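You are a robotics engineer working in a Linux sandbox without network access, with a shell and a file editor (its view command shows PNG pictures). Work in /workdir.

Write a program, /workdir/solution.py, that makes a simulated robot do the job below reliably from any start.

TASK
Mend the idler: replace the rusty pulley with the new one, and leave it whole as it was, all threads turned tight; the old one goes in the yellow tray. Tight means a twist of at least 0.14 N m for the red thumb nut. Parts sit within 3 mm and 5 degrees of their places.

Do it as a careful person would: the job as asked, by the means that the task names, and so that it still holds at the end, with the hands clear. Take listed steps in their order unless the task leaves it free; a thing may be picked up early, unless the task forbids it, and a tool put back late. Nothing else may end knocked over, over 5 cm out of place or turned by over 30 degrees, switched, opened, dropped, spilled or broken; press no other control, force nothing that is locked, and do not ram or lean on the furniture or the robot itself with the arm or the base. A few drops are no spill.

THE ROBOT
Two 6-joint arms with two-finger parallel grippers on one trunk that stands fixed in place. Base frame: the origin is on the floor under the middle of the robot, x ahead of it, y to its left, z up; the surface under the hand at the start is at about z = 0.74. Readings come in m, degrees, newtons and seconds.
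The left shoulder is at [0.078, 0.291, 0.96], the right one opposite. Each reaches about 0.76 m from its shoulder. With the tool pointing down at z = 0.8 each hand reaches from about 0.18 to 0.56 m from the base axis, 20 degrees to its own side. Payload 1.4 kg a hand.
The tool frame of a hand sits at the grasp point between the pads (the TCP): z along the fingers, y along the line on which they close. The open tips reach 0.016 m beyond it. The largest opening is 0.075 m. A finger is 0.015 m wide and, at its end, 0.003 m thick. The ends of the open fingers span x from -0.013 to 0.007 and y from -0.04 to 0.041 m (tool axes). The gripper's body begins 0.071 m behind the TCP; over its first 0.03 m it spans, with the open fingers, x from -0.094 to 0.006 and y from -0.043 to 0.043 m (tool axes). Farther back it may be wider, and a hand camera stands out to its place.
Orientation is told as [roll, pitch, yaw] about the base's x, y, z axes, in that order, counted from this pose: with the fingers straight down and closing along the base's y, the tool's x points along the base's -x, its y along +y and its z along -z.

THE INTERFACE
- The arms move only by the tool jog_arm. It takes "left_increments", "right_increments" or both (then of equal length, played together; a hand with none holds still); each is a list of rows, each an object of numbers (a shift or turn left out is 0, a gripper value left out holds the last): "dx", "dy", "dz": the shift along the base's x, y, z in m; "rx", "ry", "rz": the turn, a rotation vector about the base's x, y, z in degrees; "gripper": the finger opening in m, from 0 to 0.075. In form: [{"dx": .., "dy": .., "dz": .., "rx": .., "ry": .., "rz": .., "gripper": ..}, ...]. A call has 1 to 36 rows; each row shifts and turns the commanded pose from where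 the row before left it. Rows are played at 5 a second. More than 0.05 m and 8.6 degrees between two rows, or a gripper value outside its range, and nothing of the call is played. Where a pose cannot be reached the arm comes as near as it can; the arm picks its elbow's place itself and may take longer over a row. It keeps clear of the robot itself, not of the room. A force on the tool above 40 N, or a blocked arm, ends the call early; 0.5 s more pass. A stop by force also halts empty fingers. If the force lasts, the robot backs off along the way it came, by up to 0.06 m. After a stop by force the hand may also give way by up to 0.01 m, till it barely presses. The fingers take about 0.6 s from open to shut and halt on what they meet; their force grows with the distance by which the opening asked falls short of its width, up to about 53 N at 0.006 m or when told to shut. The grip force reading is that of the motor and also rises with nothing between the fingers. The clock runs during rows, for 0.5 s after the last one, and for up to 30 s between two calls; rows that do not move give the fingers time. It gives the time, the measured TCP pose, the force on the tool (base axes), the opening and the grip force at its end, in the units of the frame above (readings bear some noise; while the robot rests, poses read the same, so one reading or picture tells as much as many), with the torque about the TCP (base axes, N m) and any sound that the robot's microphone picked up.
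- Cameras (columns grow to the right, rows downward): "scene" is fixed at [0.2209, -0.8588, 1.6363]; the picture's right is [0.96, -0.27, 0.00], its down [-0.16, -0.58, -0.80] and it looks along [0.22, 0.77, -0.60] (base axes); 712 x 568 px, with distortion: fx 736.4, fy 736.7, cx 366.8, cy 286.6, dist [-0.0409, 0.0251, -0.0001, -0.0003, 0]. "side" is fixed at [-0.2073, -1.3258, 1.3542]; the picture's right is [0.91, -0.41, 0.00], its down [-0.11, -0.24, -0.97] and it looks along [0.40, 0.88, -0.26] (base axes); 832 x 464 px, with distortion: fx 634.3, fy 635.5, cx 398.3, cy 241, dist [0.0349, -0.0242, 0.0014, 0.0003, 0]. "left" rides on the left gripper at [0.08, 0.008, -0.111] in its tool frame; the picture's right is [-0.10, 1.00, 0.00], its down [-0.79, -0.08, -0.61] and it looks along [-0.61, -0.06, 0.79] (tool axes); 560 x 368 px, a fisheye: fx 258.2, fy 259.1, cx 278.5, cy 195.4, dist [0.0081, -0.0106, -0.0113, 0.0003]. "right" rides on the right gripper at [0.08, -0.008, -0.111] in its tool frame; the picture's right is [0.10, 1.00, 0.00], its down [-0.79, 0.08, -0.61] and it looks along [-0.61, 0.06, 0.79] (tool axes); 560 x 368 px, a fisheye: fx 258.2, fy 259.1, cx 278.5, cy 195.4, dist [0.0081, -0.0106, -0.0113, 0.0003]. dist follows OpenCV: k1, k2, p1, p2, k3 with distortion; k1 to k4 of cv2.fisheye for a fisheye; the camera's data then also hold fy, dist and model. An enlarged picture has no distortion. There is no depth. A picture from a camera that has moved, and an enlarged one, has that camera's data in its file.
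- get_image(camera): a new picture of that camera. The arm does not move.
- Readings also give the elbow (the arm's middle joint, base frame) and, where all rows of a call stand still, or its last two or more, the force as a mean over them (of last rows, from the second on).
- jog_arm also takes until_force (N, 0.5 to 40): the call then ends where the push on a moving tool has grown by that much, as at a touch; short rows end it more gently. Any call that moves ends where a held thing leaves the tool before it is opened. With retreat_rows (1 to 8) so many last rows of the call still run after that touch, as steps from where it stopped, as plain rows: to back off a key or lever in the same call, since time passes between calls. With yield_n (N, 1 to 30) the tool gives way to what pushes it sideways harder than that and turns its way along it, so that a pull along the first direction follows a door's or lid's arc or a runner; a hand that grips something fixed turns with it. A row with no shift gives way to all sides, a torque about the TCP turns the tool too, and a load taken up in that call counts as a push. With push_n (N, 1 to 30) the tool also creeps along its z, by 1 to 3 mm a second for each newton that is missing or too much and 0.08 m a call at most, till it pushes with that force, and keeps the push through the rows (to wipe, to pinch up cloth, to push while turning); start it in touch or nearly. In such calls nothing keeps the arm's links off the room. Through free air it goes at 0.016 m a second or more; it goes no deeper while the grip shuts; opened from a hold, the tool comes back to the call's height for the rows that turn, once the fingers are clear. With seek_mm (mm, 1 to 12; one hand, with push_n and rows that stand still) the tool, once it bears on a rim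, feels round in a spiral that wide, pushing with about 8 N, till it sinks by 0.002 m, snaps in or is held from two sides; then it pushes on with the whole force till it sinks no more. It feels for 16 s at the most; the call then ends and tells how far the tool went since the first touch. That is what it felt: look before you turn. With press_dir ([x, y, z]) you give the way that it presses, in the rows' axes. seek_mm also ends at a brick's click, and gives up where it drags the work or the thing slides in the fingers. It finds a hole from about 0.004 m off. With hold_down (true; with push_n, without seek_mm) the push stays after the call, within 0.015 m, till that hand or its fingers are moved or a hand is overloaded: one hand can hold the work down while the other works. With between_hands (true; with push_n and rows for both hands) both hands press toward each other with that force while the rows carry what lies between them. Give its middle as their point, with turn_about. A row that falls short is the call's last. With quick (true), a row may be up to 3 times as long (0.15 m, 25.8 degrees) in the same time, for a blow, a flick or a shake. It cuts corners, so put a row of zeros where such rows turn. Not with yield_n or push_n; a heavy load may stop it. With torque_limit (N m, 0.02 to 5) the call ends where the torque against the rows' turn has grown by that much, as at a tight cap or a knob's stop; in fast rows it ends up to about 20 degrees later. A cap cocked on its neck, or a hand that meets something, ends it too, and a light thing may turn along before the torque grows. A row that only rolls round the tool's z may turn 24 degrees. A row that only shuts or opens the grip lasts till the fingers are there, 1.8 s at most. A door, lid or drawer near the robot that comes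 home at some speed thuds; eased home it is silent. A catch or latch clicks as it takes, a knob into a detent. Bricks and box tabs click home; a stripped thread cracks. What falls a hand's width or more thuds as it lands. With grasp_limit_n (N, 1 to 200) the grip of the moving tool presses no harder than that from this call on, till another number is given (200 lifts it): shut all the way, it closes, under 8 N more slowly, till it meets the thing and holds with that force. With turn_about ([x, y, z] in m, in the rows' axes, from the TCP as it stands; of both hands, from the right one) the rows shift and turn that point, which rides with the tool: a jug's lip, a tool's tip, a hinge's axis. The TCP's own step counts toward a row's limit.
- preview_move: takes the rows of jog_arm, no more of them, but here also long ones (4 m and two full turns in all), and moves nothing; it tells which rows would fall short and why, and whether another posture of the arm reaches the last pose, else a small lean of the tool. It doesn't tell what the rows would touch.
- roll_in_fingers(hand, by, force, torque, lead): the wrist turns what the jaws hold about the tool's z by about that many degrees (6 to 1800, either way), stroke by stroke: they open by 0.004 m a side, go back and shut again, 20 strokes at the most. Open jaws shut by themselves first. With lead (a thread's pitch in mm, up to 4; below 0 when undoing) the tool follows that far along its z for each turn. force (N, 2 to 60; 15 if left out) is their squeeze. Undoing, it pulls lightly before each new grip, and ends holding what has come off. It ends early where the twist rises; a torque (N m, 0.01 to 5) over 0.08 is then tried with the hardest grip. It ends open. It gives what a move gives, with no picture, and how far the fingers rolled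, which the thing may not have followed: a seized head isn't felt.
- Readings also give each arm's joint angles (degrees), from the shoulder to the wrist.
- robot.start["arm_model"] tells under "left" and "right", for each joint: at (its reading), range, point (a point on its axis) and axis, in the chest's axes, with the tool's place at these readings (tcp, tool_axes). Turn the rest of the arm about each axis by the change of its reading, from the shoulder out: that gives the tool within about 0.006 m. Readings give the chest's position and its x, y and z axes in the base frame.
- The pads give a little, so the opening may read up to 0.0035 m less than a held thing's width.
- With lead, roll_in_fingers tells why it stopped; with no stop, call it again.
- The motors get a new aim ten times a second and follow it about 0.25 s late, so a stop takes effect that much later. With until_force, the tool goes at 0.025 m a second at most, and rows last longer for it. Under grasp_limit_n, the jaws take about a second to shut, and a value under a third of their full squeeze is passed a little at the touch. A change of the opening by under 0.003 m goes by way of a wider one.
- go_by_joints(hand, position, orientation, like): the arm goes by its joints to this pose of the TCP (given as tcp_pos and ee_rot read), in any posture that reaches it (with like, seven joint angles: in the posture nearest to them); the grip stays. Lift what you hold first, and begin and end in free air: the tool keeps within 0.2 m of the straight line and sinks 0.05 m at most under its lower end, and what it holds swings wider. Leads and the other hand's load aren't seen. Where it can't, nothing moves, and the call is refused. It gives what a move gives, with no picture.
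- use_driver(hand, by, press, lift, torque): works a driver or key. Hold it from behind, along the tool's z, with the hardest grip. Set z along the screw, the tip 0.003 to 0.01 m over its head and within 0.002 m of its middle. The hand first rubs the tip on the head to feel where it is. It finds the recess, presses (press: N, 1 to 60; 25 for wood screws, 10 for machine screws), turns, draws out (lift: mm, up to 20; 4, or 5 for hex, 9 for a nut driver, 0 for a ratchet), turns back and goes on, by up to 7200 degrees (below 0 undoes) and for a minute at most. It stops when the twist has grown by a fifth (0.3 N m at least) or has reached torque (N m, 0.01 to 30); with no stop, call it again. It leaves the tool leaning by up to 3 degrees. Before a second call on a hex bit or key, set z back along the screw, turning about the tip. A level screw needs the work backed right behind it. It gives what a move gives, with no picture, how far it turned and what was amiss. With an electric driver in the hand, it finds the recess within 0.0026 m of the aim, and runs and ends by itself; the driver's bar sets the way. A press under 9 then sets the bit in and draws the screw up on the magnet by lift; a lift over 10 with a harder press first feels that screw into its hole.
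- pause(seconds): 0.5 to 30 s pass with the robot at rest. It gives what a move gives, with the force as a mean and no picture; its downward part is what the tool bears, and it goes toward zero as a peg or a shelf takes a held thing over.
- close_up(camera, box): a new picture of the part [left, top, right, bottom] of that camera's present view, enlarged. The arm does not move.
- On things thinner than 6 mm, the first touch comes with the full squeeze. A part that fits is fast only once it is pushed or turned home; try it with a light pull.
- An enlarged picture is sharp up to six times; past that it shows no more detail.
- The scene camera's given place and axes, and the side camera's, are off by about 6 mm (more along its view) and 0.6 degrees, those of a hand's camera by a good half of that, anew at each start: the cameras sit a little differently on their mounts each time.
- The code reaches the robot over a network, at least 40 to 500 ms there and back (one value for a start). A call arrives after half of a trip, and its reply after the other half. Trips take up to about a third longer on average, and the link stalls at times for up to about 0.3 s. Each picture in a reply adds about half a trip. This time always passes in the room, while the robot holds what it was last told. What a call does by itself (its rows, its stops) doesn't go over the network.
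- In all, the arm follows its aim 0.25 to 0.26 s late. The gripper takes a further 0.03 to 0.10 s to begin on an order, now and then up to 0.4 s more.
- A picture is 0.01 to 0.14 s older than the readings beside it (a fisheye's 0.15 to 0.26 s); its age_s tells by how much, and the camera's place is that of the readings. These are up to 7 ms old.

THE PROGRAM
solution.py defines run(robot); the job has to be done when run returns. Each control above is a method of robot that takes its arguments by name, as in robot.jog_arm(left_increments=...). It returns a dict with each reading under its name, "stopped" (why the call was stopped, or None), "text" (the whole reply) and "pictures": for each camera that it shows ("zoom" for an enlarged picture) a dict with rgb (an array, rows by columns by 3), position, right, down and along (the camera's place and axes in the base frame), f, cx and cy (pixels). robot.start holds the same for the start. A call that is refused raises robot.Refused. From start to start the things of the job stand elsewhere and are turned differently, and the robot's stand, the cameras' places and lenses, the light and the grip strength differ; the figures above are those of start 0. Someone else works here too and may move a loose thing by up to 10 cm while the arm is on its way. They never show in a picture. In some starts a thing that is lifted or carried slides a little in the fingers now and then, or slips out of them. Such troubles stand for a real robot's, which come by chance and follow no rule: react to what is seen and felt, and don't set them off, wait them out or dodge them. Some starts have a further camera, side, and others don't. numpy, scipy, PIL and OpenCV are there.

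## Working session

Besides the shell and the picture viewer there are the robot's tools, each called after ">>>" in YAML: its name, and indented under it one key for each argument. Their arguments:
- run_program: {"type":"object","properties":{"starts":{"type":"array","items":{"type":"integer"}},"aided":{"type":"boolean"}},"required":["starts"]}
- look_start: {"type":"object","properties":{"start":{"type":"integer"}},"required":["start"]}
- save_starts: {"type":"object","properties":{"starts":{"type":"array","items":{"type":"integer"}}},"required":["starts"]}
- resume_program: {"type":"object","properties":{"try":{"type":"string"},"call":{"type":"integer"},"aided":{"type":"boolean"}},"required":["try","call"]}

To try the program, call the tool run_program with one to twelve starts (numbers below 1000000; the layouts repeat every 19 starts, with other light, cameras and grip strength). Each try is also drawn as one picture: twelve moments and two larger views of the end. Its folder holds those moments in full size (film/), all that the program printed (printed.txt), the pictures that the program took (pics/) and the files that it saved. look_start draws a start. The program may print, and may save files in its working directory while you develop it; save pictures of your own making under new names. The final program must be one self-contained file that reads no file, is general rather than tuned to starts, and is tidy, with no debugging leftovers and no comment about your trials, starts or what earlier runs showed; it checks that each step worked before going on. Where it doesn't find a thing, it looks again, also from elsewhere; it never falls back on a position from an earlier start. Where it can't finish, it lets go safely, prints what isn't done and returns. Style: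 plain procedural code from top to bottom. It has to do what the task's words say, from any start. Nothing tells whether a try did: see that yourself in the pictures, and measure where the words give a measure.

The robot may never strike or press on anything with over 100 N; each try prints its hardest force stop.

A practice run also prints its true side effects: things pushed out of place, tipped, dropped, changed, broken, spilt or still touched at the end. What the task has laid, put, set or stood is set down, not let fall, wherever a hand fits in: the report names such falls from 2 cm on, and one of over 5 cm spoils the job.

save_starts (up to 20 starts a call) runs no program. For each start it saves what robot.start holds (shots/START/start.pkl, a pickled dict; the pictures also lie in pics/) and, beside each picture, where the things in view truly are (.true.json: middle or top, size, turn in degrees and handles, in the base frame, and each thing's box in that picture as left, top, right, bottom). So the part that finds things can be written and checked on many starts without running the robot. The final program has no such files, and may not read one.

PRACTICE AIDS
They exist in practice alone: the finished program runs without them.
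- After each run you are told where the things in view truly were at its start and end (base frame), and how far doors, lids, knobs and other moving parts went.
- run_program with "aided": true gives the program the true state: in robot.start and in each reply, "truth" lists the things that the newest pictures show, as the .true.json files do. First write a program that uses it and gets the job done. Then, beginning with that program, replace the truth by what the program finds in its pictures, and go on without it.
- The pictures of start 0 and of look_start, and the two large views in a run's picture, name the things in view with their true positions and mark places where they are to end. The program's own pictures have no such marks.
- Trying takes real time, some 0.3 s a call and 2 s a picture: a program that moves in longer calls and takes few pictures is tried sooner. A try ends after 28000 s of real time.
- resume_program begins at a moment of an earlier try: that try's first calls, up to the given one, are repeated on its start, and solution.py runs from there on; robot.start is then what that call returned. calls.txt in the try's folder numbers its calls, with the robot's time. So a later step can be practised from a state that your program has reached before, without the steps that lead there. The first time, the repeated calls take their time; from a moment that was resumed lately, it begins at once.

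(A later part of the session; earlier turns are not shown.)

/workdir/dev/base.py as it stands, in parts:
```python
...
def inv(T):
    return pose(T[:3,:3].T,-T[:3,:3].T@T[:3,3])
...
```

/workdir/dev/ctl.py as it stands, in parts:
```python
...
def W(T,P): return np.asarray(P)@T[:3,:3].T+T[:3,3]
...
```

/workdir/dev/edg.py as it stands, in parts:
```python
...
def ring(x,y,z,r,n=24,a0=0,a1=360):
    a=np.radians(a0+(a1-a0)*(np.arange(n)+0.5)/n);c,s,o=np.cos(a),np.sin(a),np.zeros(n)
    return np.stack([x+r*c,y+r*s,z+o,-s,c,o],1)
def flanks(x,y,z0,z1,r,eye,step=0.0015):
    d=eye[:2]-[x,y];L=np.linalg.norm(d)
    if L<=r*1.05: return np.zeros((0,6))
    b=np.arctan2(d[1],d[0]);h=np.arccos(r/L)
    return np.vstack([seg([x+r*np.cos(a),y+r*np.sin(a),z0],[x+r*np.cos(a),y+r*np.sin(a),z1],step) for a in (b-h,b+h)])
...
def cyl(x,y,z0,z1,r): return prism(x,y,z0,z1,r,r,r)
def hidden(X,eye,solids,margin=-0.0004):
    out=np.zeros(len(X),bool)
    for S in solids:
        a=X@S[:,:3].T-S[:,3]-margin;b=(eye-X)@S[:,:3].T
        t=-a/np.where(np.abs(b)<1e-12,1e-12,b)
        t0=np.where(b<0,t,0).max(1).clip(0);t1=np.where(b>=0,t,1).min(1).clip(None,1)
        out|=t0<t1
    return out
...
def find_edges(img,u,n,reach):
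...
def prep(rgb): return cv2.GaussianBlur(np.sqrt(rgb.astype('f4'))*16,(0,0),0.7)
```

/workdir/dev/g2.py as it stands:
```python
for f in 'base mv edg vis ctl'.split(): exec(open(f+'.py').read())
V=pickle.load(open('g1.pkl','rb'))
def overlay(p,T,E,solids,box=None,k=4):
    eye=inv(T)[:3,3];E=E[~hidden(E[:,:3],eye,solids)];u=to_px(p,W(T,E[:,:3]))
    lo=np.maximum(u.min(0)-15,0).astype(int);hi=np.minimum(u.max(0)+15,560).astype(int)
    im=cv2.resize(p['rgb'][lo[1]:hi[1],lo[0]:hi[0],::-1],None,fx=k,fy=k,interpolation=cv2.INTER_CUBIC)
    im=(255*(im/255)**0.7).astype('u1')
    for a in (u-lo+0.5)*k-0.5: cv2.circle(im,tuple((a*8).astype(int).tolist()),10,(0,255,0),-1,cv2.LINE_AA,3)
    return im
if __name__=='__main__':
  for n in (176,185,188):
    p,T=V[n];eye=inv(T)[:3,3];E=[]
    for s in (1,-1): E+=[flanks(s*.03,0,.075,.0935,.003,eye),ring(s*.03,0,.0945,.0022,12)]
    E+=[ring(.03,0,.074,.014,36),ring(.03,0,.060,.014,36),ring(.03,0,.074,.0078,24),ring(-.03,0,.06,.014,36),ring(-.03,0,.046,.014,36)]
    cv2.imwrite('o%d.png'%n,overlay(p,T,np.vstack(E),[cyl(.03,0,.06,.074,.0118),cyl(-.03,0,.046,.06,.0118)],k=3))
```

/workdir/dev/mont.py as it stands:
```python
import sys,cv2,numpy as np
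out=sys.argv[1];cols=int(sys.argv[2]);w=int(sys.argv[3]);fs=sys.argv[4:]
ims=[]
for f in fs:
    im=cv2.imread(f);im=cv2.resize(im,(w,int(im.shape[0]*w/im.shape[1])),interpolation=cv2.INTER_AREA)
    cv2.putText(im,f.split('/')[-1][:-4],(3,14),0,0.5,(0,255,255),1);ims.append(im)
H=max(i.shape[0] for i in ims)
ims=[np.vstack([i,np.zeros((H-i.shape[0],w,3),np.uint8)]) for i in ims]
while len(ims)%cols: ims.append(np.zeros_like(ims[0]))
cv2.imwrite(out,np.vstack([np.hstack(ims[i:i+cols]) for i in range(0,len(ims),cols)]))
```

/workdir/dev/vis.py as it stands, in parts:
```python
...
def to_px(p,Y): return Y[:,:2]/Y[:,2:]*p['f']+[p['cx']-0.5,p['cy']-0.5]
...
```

View /workdir/m1.png

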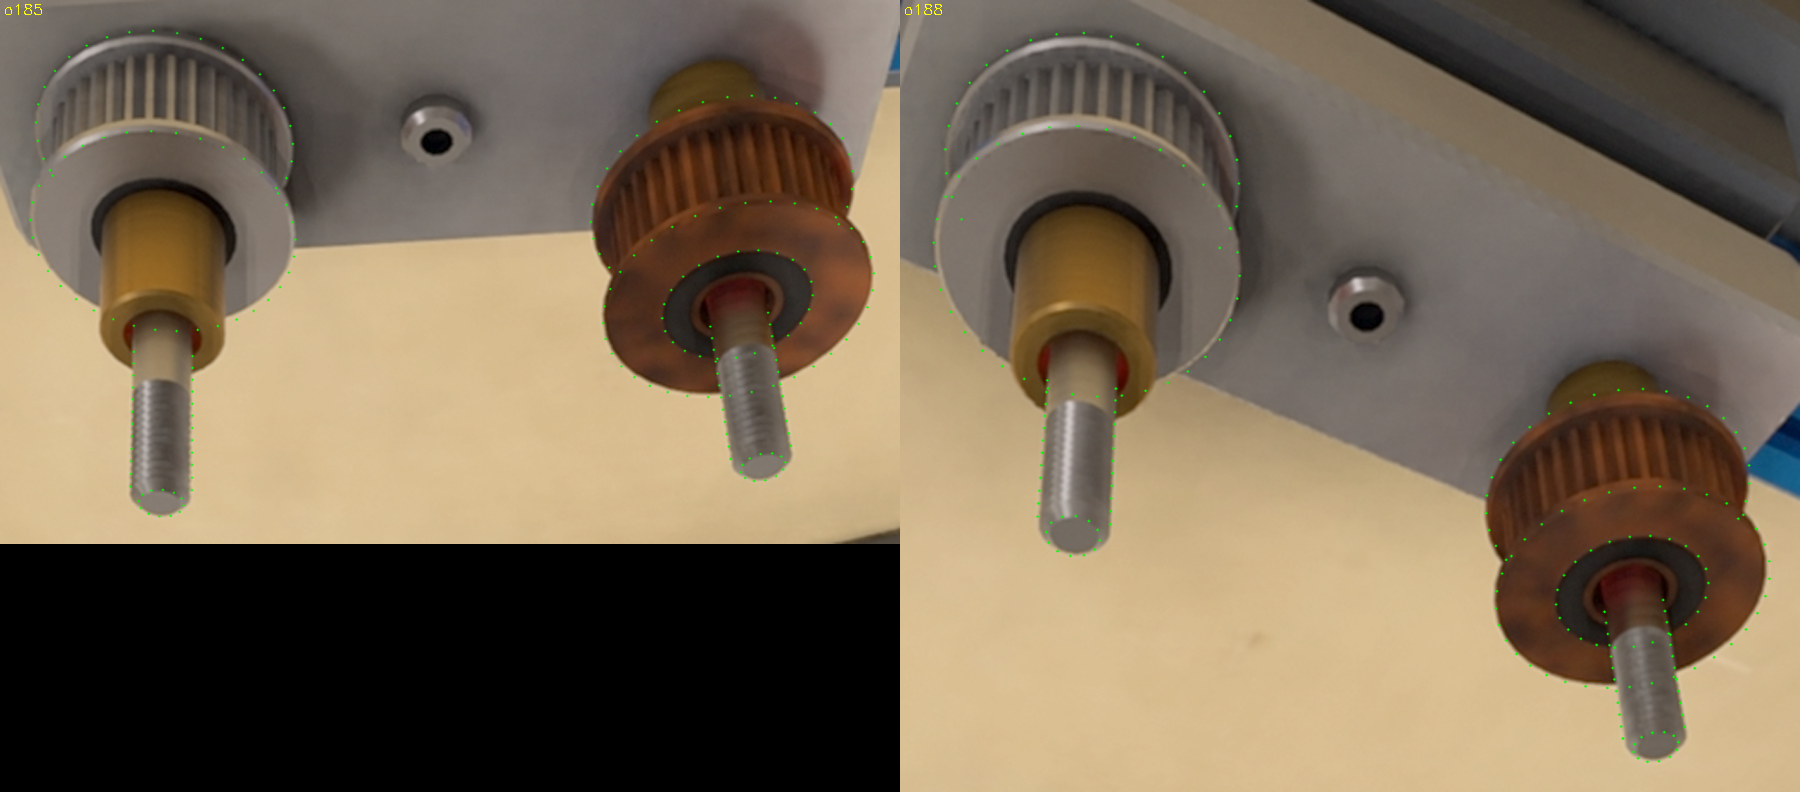

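```bash
cd /workdir/dev; cat > g3.py <<'E'
__name__='x';exec(open('g2.py').read())
def pfit(views,outline,x0,solids,reaches=(5,4,3,2,2),sd=1.0):
    x=np.array(x0,float)
    for reach in reaches:
        A=[];b=[];tot=0
        for p,T in views:
            if 'img' not in p: p['img']=prep(p['rgb'])
            eye=inv(T)[:3,3];E=outline(x/1000,eye);ok=~hidden(E[:,:3],eye,solids)
            u=to_px(p,W(T,E[:,:3]));d=to_px(p,W(T,E[:,:3]+1e-4*E[:,3:]))-u;n=np.stack([d[:,1],-d[:,0]],1)/np.linalg.norm(d,axis=1)[:,None]
            ok&=(u.min(1)>4)&(u.max(1)<555)
            off,st=find_edges(p['img'],u[ok],n[ok],reach);tot+=ok.sum()
            Jx=np.stack([((to_px(p,W(T,outline((x+1e-4*np.eye(len(x))[k])/1000,eye)[:,:3]))-u)*n).sum(1)[ok]/1e-4 for k in range(len(x))],1)
            A.append(Jx[st>4]);b.append(off[st>4])
        A=np.vstack(A);b=np.concatenate(b);d=np.zeros(len(x))
        for sc in np.geomspace(reach,.4,6):
            w=0.3/(sc**2+(b-A@d)**2);H=A.T@(w[:,None]*A)+np.eye(len(x))/sd**2;d=np.linalg.solve(H,A.T@(w*b)-(x-x0)/sd**2)
        x+=d
    print(x.round(2),np.sqrt(np.diag(np.linalg.inv(H))).round(2),(np.abs(b-A@d)<.8).sum()/tot);return x
vs=[V[n] for n in (176,179,182,185,188,191)]
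for s in (1,-1):
    print('stud x y r ztop rtop');pfit(vs,lambda x,e:np.vstack([flanks(x[0],x[1],.083,.0931,x[2],e,.00071),ring(x[0],x[1],x[3],x[4],16)]),[s*30,0,3,94.5,2.2],[])
print('rusty x y ztop r zbot r seal r');pfit(vs,lambda x,e:np.vstack([ring(x[0],x[1],x[2],x[3],48),ring(x[0],x[1],x[4],x[5],48),ring(x[0],x[1],x[6],x[7],32)]),[30,0,73.6,13.9,60.3,13.9,74,7.8],[cyl(.03,0,.06,.0735,.0122),cyl(.03,0,.07,.095,.0036),cyl(.03,0,.073,.0735,.0135)])
print('good');pfit(vs,lambda x,e:np.vstack([ring(x[0],x[1],x[2],x[3],48),ring(x[0],x[1],x[4],x[5],48),ring(x[0],x[1],x[6],x[7],32)]),[-30,0,59.6,13.9,46.3,13.9,60,7.8],[cyl(-.03,0,.046,.0595,.0122),cyl(-.03,0,.06,.075,.0068),cyl(-.03,0,.059,.0595,.0135)])
E
python3 g3.py; cd ..; python3 - <<'E'
import cv2
R='runs/008_start7/'
a=cv2.imread(R+'p164.png')[150:540,170:420];b=cv2.imread(R+'p156.png')[80:470,170:420];c=cv2.imread(R+'p173.png')[130:520,100:350]
import numpy as np
im=np.hstack([a,b,c]);im=(255*(im/255)**0.55).astype('u1')
cv2.imwrite('m1.png',cv2.resize(im,None,fx=2.4,fy=2.4,interpolation=cv2.INTER_CUBIC))
E
```

```text
stud x y r ztop rtop
[30.06  0.02  2.95 94.54  1.96] [0.02 0.02 0.01 0.04 0.02] 0.7954545454545454
stud x y r ztop rtop
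[-30.     0.07   2.92  94.56   1.94] [0.02 0.02 0.01 0.04 0.02] 0.9204545454545454
rusty x y ztop r zbot r seal r
[30.16 -0.48 72.76 14.1  59.96 13.94 73.58  7.73] [0.01 0.01 0.03 0.01 0.05 0.02 0.03 0.01] 0.7332242225859247
good
[-30.     0.04  58.63  14.1   46.69  13.97  59.59   7.68] [0.01 0.02 0.04 0.02 0.05 0.02 0.05 0.02] 0.8130671506352087
```

View /workdir/m1.png

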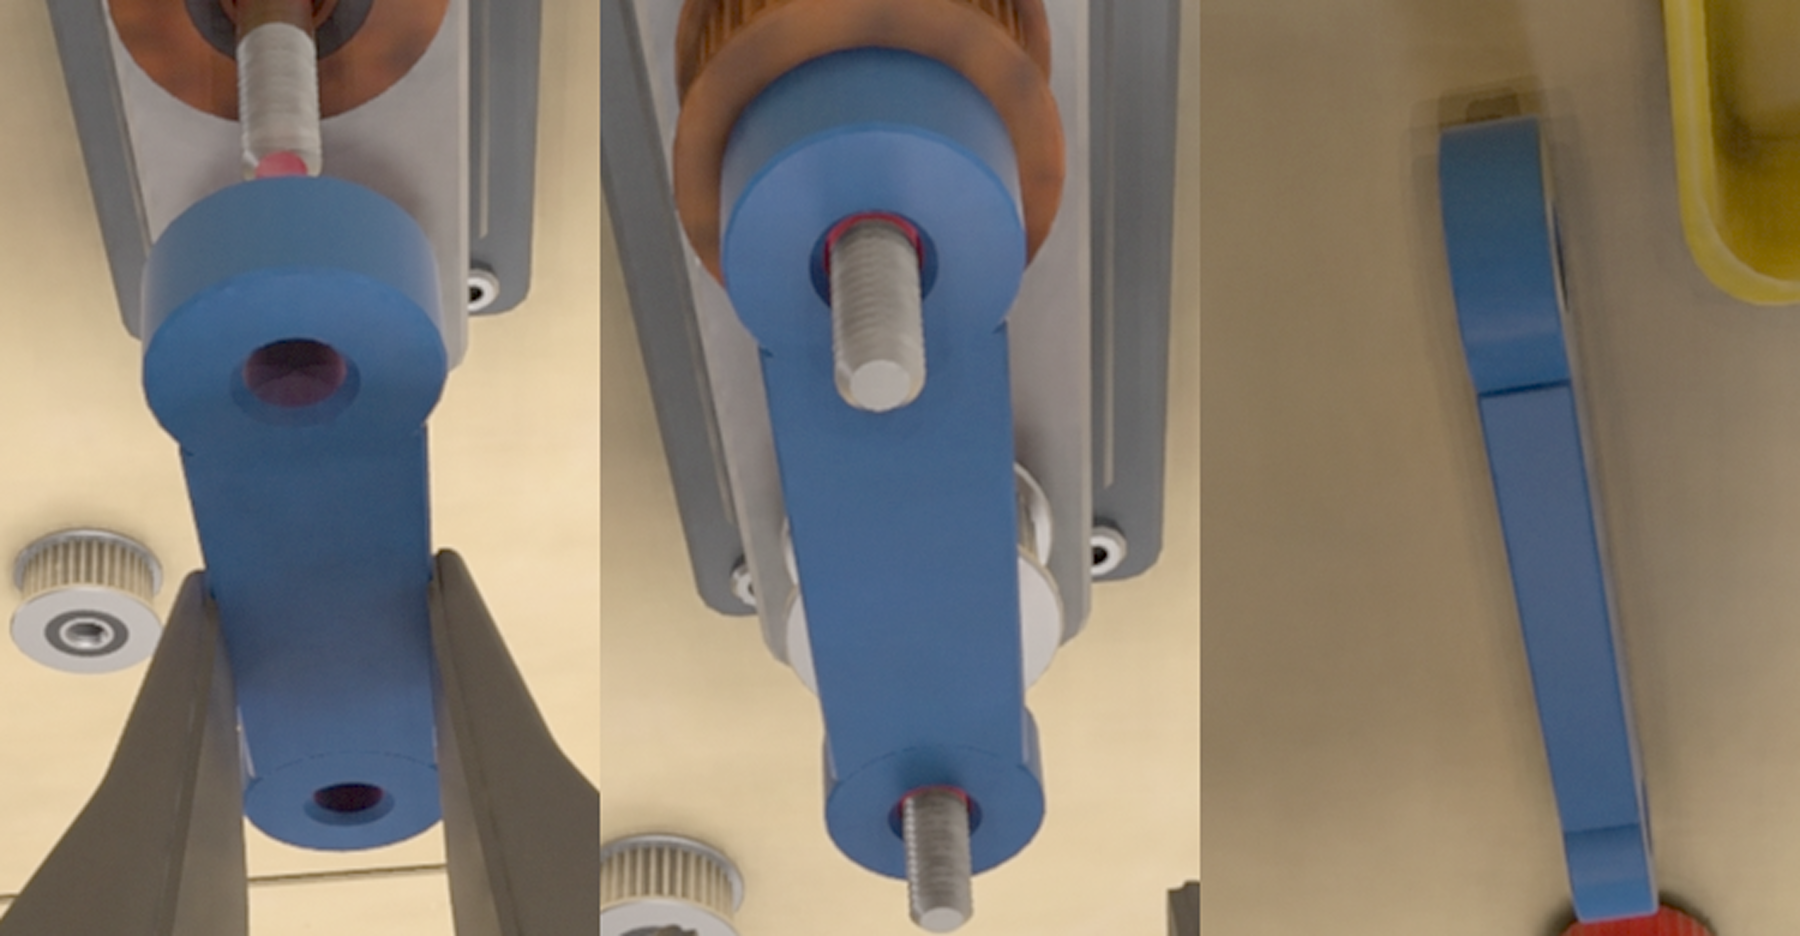

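```bash
cd /workdir
ls shots/0 shots/0/pics; python3 dev/mont.py m1.png 5 380 $(for i in $(seq 0 18); do echo shots/$i/pics/000_scene.png; done)
```

```text
shots/0:
pics
start.pkl

shots/0/pics:
000_left.json
000_left.png
000_left.true.json
000_right.json
000_right.png
000_right.true.json
000_scene.json
000_scene.png
000_scene.true.json
000_side.json
000_side.png
000_side.true.json
```

View /workdir/m1.png

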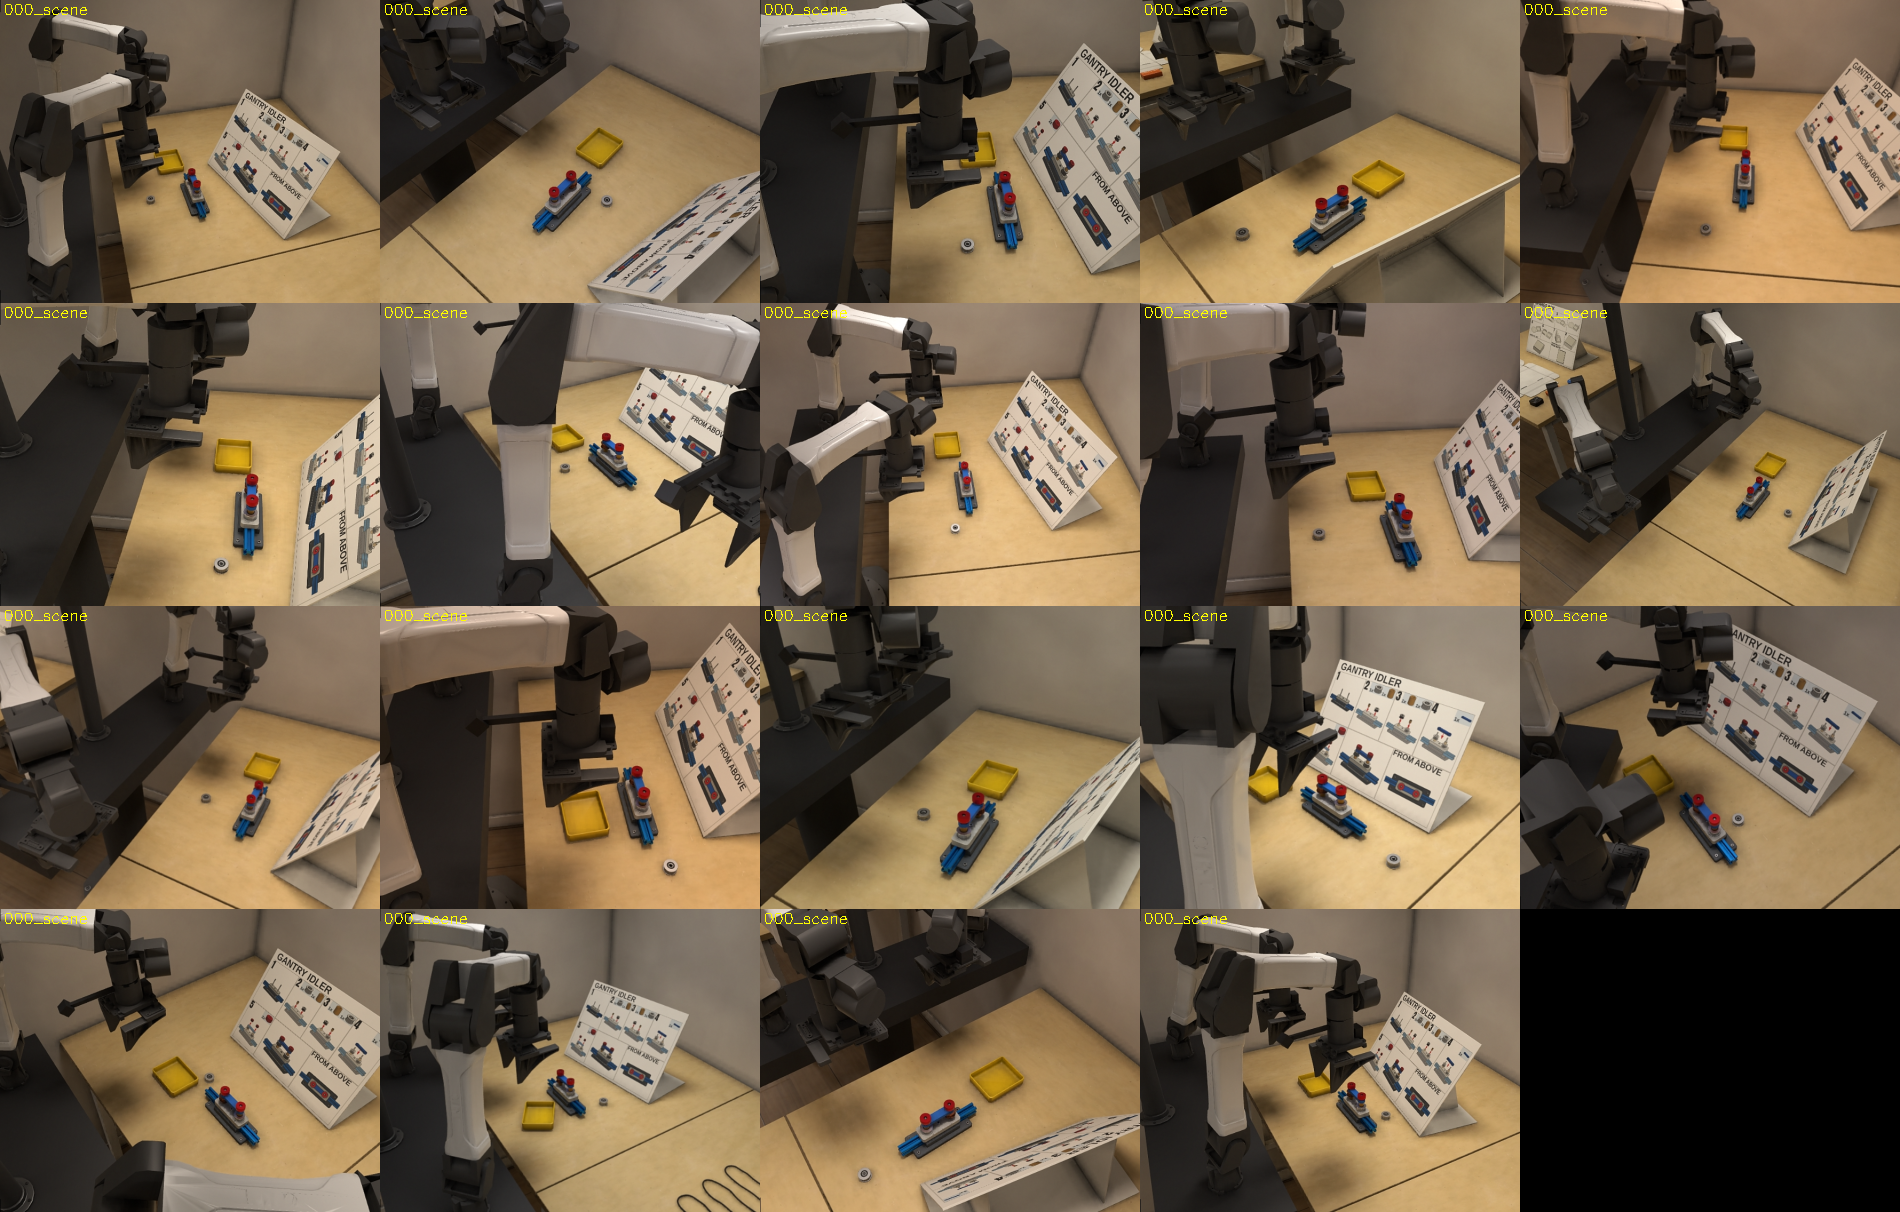

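```bash
mkdir -p /workdir/src; cd /workdir/src; python3 - <<'E'
import pickle
r=pickle.load(open('../shots/5/start.pkl','rb'))
print([k for k in r]); print(r['chest position'] if 'chest position' in r else None, r.get('chest axes'))
m=r['arm_model']['left']; print({k:v for k,v in m.items()})
print({k:v for k,v in r['pictures']['scene'].items() if k!='rgb'})
import glob,json
zs=set()
for i in range(19):
    r=pickle.load(open(f'../shots/{i}/start.pkl','rb'))
    t=json.load(open(f'../shots/{i}/pics/000_scene.true.json'))
    t=t if isinstance(t,list) else t.get('things',t)
    g=lambda n:[x for x in t if x['name']==n and 'centre' in x]
    print(i,r['chest position'],r['arm_model']['left']['point'][0],list(r['pictures']),g('idler bridge')[0]['centre'],[ (x['centre'][:2],x['yaw']) for x in g('leaflet')],[x['centre'][:2] for x in g('pulley') if x['centre'][2]<.76],[ (x['centre'][:2],x['yaw']) for x in g('yellow tray')])
E
```

```text
['stopped', 'text', 'time_s', 'left_tcp_pos', 'left_ee_rot', 'left_ft_force', 'left_wrist_torque', 'left_grip_width', 'left_gripper_force', 'left_joint angles', 'left_elbow', 'right_tcp_pos', 'right_ee_rot', 'right_ft_force', 'right_wrist_torque', 'right_grip_width', 'right_gripper_force', 'right_joint angles', 'right_elbow', 'chest position', 'chest axes', 'pictures', 'arm_model']
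[0.0001, 0.0001, 0.96] [[1.0, -0.0004, 0.0], [0.0004, 1.0, 0.0], [0.0, 0.0, 1.0]]
{'at': [31.1, 16.11, 0.0, 82.07, 81.39, 89.82, 31.0], 'range': [[-148.0, 173.0], [-88.0, 118.0], [0.0, 0.0], [2.0, 175.0], [-88.0, 88.0], [2.0, 178.0], [-118.0, 118.0]], 'point': [[0.06, 0.3, -0.0409], [0.0771, 0.2896, 0.0], [0.0771, 0.2896, 0.0], [0.1399, 0.2518, 0.2536], [0.3548, 0.1221, 0.2781], [0.3891, 0.1014, 0.2044], [0.3555, 0.1216, 0.1688]], 'axis': [[0.0, 0.0, -1.0], [0.5166, 0.8562, 0.0], [0.0, 0.0, 0.0], [0.5166, 0.8562, 0.0], [0.5166, 0.8562, 0.0], [0.8562, -0.5166, 0.0074], [-0.0047, 0.0065, 1.0]], 'slides': [False, False, False, False, False, False, False], 'tcp': [0.3121, 0.1208, 0.0376], 'tool_axes': [[-1.0, 0.0019, -0.0047], [0.0019, 1.0, -0.0065], [0.0047, -0.0065, -1.0]]}
{'position': array([ 0.4285, -0.611 ,  1.3705]), 'right': array([0.9939, 0.1099, 0.    ]), 'down': array([ 0.0699, -0.6322, -0.7717]), 'along': array([-0.0848,  0.767 , -0.636 ]), 'f': 723.8, 'cx': 366.8, 'cy': 286.6, 'fy': 724.1, 'dist': array([-0.0409,  0.0251, -0.0001, -0.0003,  0.    ]), 'model': 'radial', 'age_s': 0.024}
0 [0.0002, 0.0, 0.9601] [0.06, 0.3, -0.0409] ['scene', 'right', 'left', 'side'] [0.478, 0.05, 0.819] [] [[0.339, 0.078]] [([0.438, 0.25], -90.0)]
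1 [0.0001, -0.0001, 0.9599] [0.06, 0.3, -0.0409] ['scene', 'right', 'left', 'side'] [0.478, 0.05, 0.819] [] [[0.556, 0.123]] [([0.438, 0.25], -90.0)]
2 [0.0, 0.0001, 0.9602] [0.06, 0.3, -0.0409] ['scene', 'right', 'left', 'side'] [0.478, -0.05, 0.819] [([0.68, 0.011], -79.0)] [[0.388, -0.131]] [([0.438, 0.15], -90.0)]
3 [-0.0001, -0.0, 0.96] [0.06, 0.3, -0.0409] ['scene', 'right', 'left', 'side'] [0.478, 0.05, 0.819] [] [[0.362, -0.103]] [([0.438, 0.25], -90.0)]
4 [-0.0, 0.0002, 0.9601] [0.06, 0.3, -0.0409] ['scene', 'right', 'left', 'side'] [0.478, -0.1, 0.819] [] [[0.388, -0.273]] [([0.438, 0.1], -90.0)]
5 [0.0001, 0.0001, 0.96] [0.06, 0.3, -0.0409] ['scene', 'right', 'left', 'side'] [0.478, -0.05, 0.819] [([0.676, -0.068], -99.0)] [[0.428, -0.176]] [([0.438, 0.15], -90.0)]
6 [-0.0, 0.0001, 0.9601] [0.06, 0.3, -0.0409] ['scene', 'right', 'left', 'side'] [0.478, 0.05, 0.819] [] [[0.368, 0.113]] [([0.438, 0.25], -90.0)]
7 [0.0001, -0.0001, 0.9599] [0.06, 0.3, -0.0409] ['scene', 'right', 'left', 'side'] [0.478, 0.1, 0.819] [] [[0.429, -0.044]] [([0.438, 0.3], -90.0)]
8 [0.0001, -0.0001, 0.96] [0.06, 0.3, -0.0409] ['scene', 'right', 'left', 'side'] [0.528, 0.1, 0.819] [] [[0.346, 0.126]] [([0.488, 0.3], -90.0)]
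9 [-0.0, -0.0, 0.9601] [0.06, 0.3, -0.0409] ['scene', 'right', 'left', 'side'] [0.478, 0.05, 0.819] [] [[0.607, 0.07]] [([0.438, 0.25], -90.0)]
10 [-0.0, 0.0001, 0.96] [0.06, 0.3, -0.0409] ['scene', 'right', 'left', 'side'] [0.478, 0.0, 0.819] [([0.716, 0.033], -101.0)] [[0.336, -0.003]] [([0.438, 0.2], -90.0)]
11 [0.0, 0.0, 0.9601] [0.06, 0.3, -0.0409] ['scene', 'right', 'left', 'side'] [0.478, -0.05, 0.819] [] [[0.509, -0.203]] [([0.359, -0.059], 93.0)]
12 [0.0002, -0.0001, 0.9601] [0.06, 0.3, -0.0409] ['scene', 'right', 'left', 'side'] [0.478, -0.05, 0.819] [([0.682, -0.007], -100.0)] [[0.354, -0.03]] [([0.438, 0.15], -90.0)]
13 [-0.0001, -0.0001, 0.96] [0.06, 0.3, -0.0409] ['scene', 'right', 'left', 'side'] [0.478, 0.0, 0.819] [([0.681, 0.023], -89.0)] [[0.468, -0.19]] [([0.438, 0.2], -90.0)]
14 [0.0, 0.0, 0.9599] [0.06, 0.3, -0.0409] ['scene', 'right', 'left', 'side'] [0.409, 0.267, 0.819] [([0.518, 0.54], -35.0)] [[0.474, 0.305]] [([0.239, 0.38], -45.0)]
15 [-0.0, 0.0001, 0.9599] [0.06, 0.3, -0.0409] ['scene', 'right', 'left', 'side'] [0.478, -0.05, 0.819] [] [[0.516, 0.092]] [([0.438, 0.15], -90.0)]
16 [-0.0001, -0.0002, 0.96] [0.06, 0.3, -0.0409] ['scene', 'right', 'left', 'side'] [0.478, 0.05, 0.819] [] [[0.572, -0.024]] [([0.366, 0.017], -122.0)]
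17 [-0.0, 0.0001, 0.9601] [0.06, 0.3, -0.0409] ['scene', 'right', 'left', 'side'] [0.478, -0.1, 0.819] [([0.698, -0.016], -102.0)] [[0.475, -0.287]] [([0.438, 0.1], -90.0)]
18 [0.0, 0.0001, 0.96] [0.06, 0.3, -0.0409] ['scene', 'right', 'left', 'side'] [0.478, -0.1, 0.819] [] [[0.554, -0.146]] [([0.438, 0.1], -90.0)]
```

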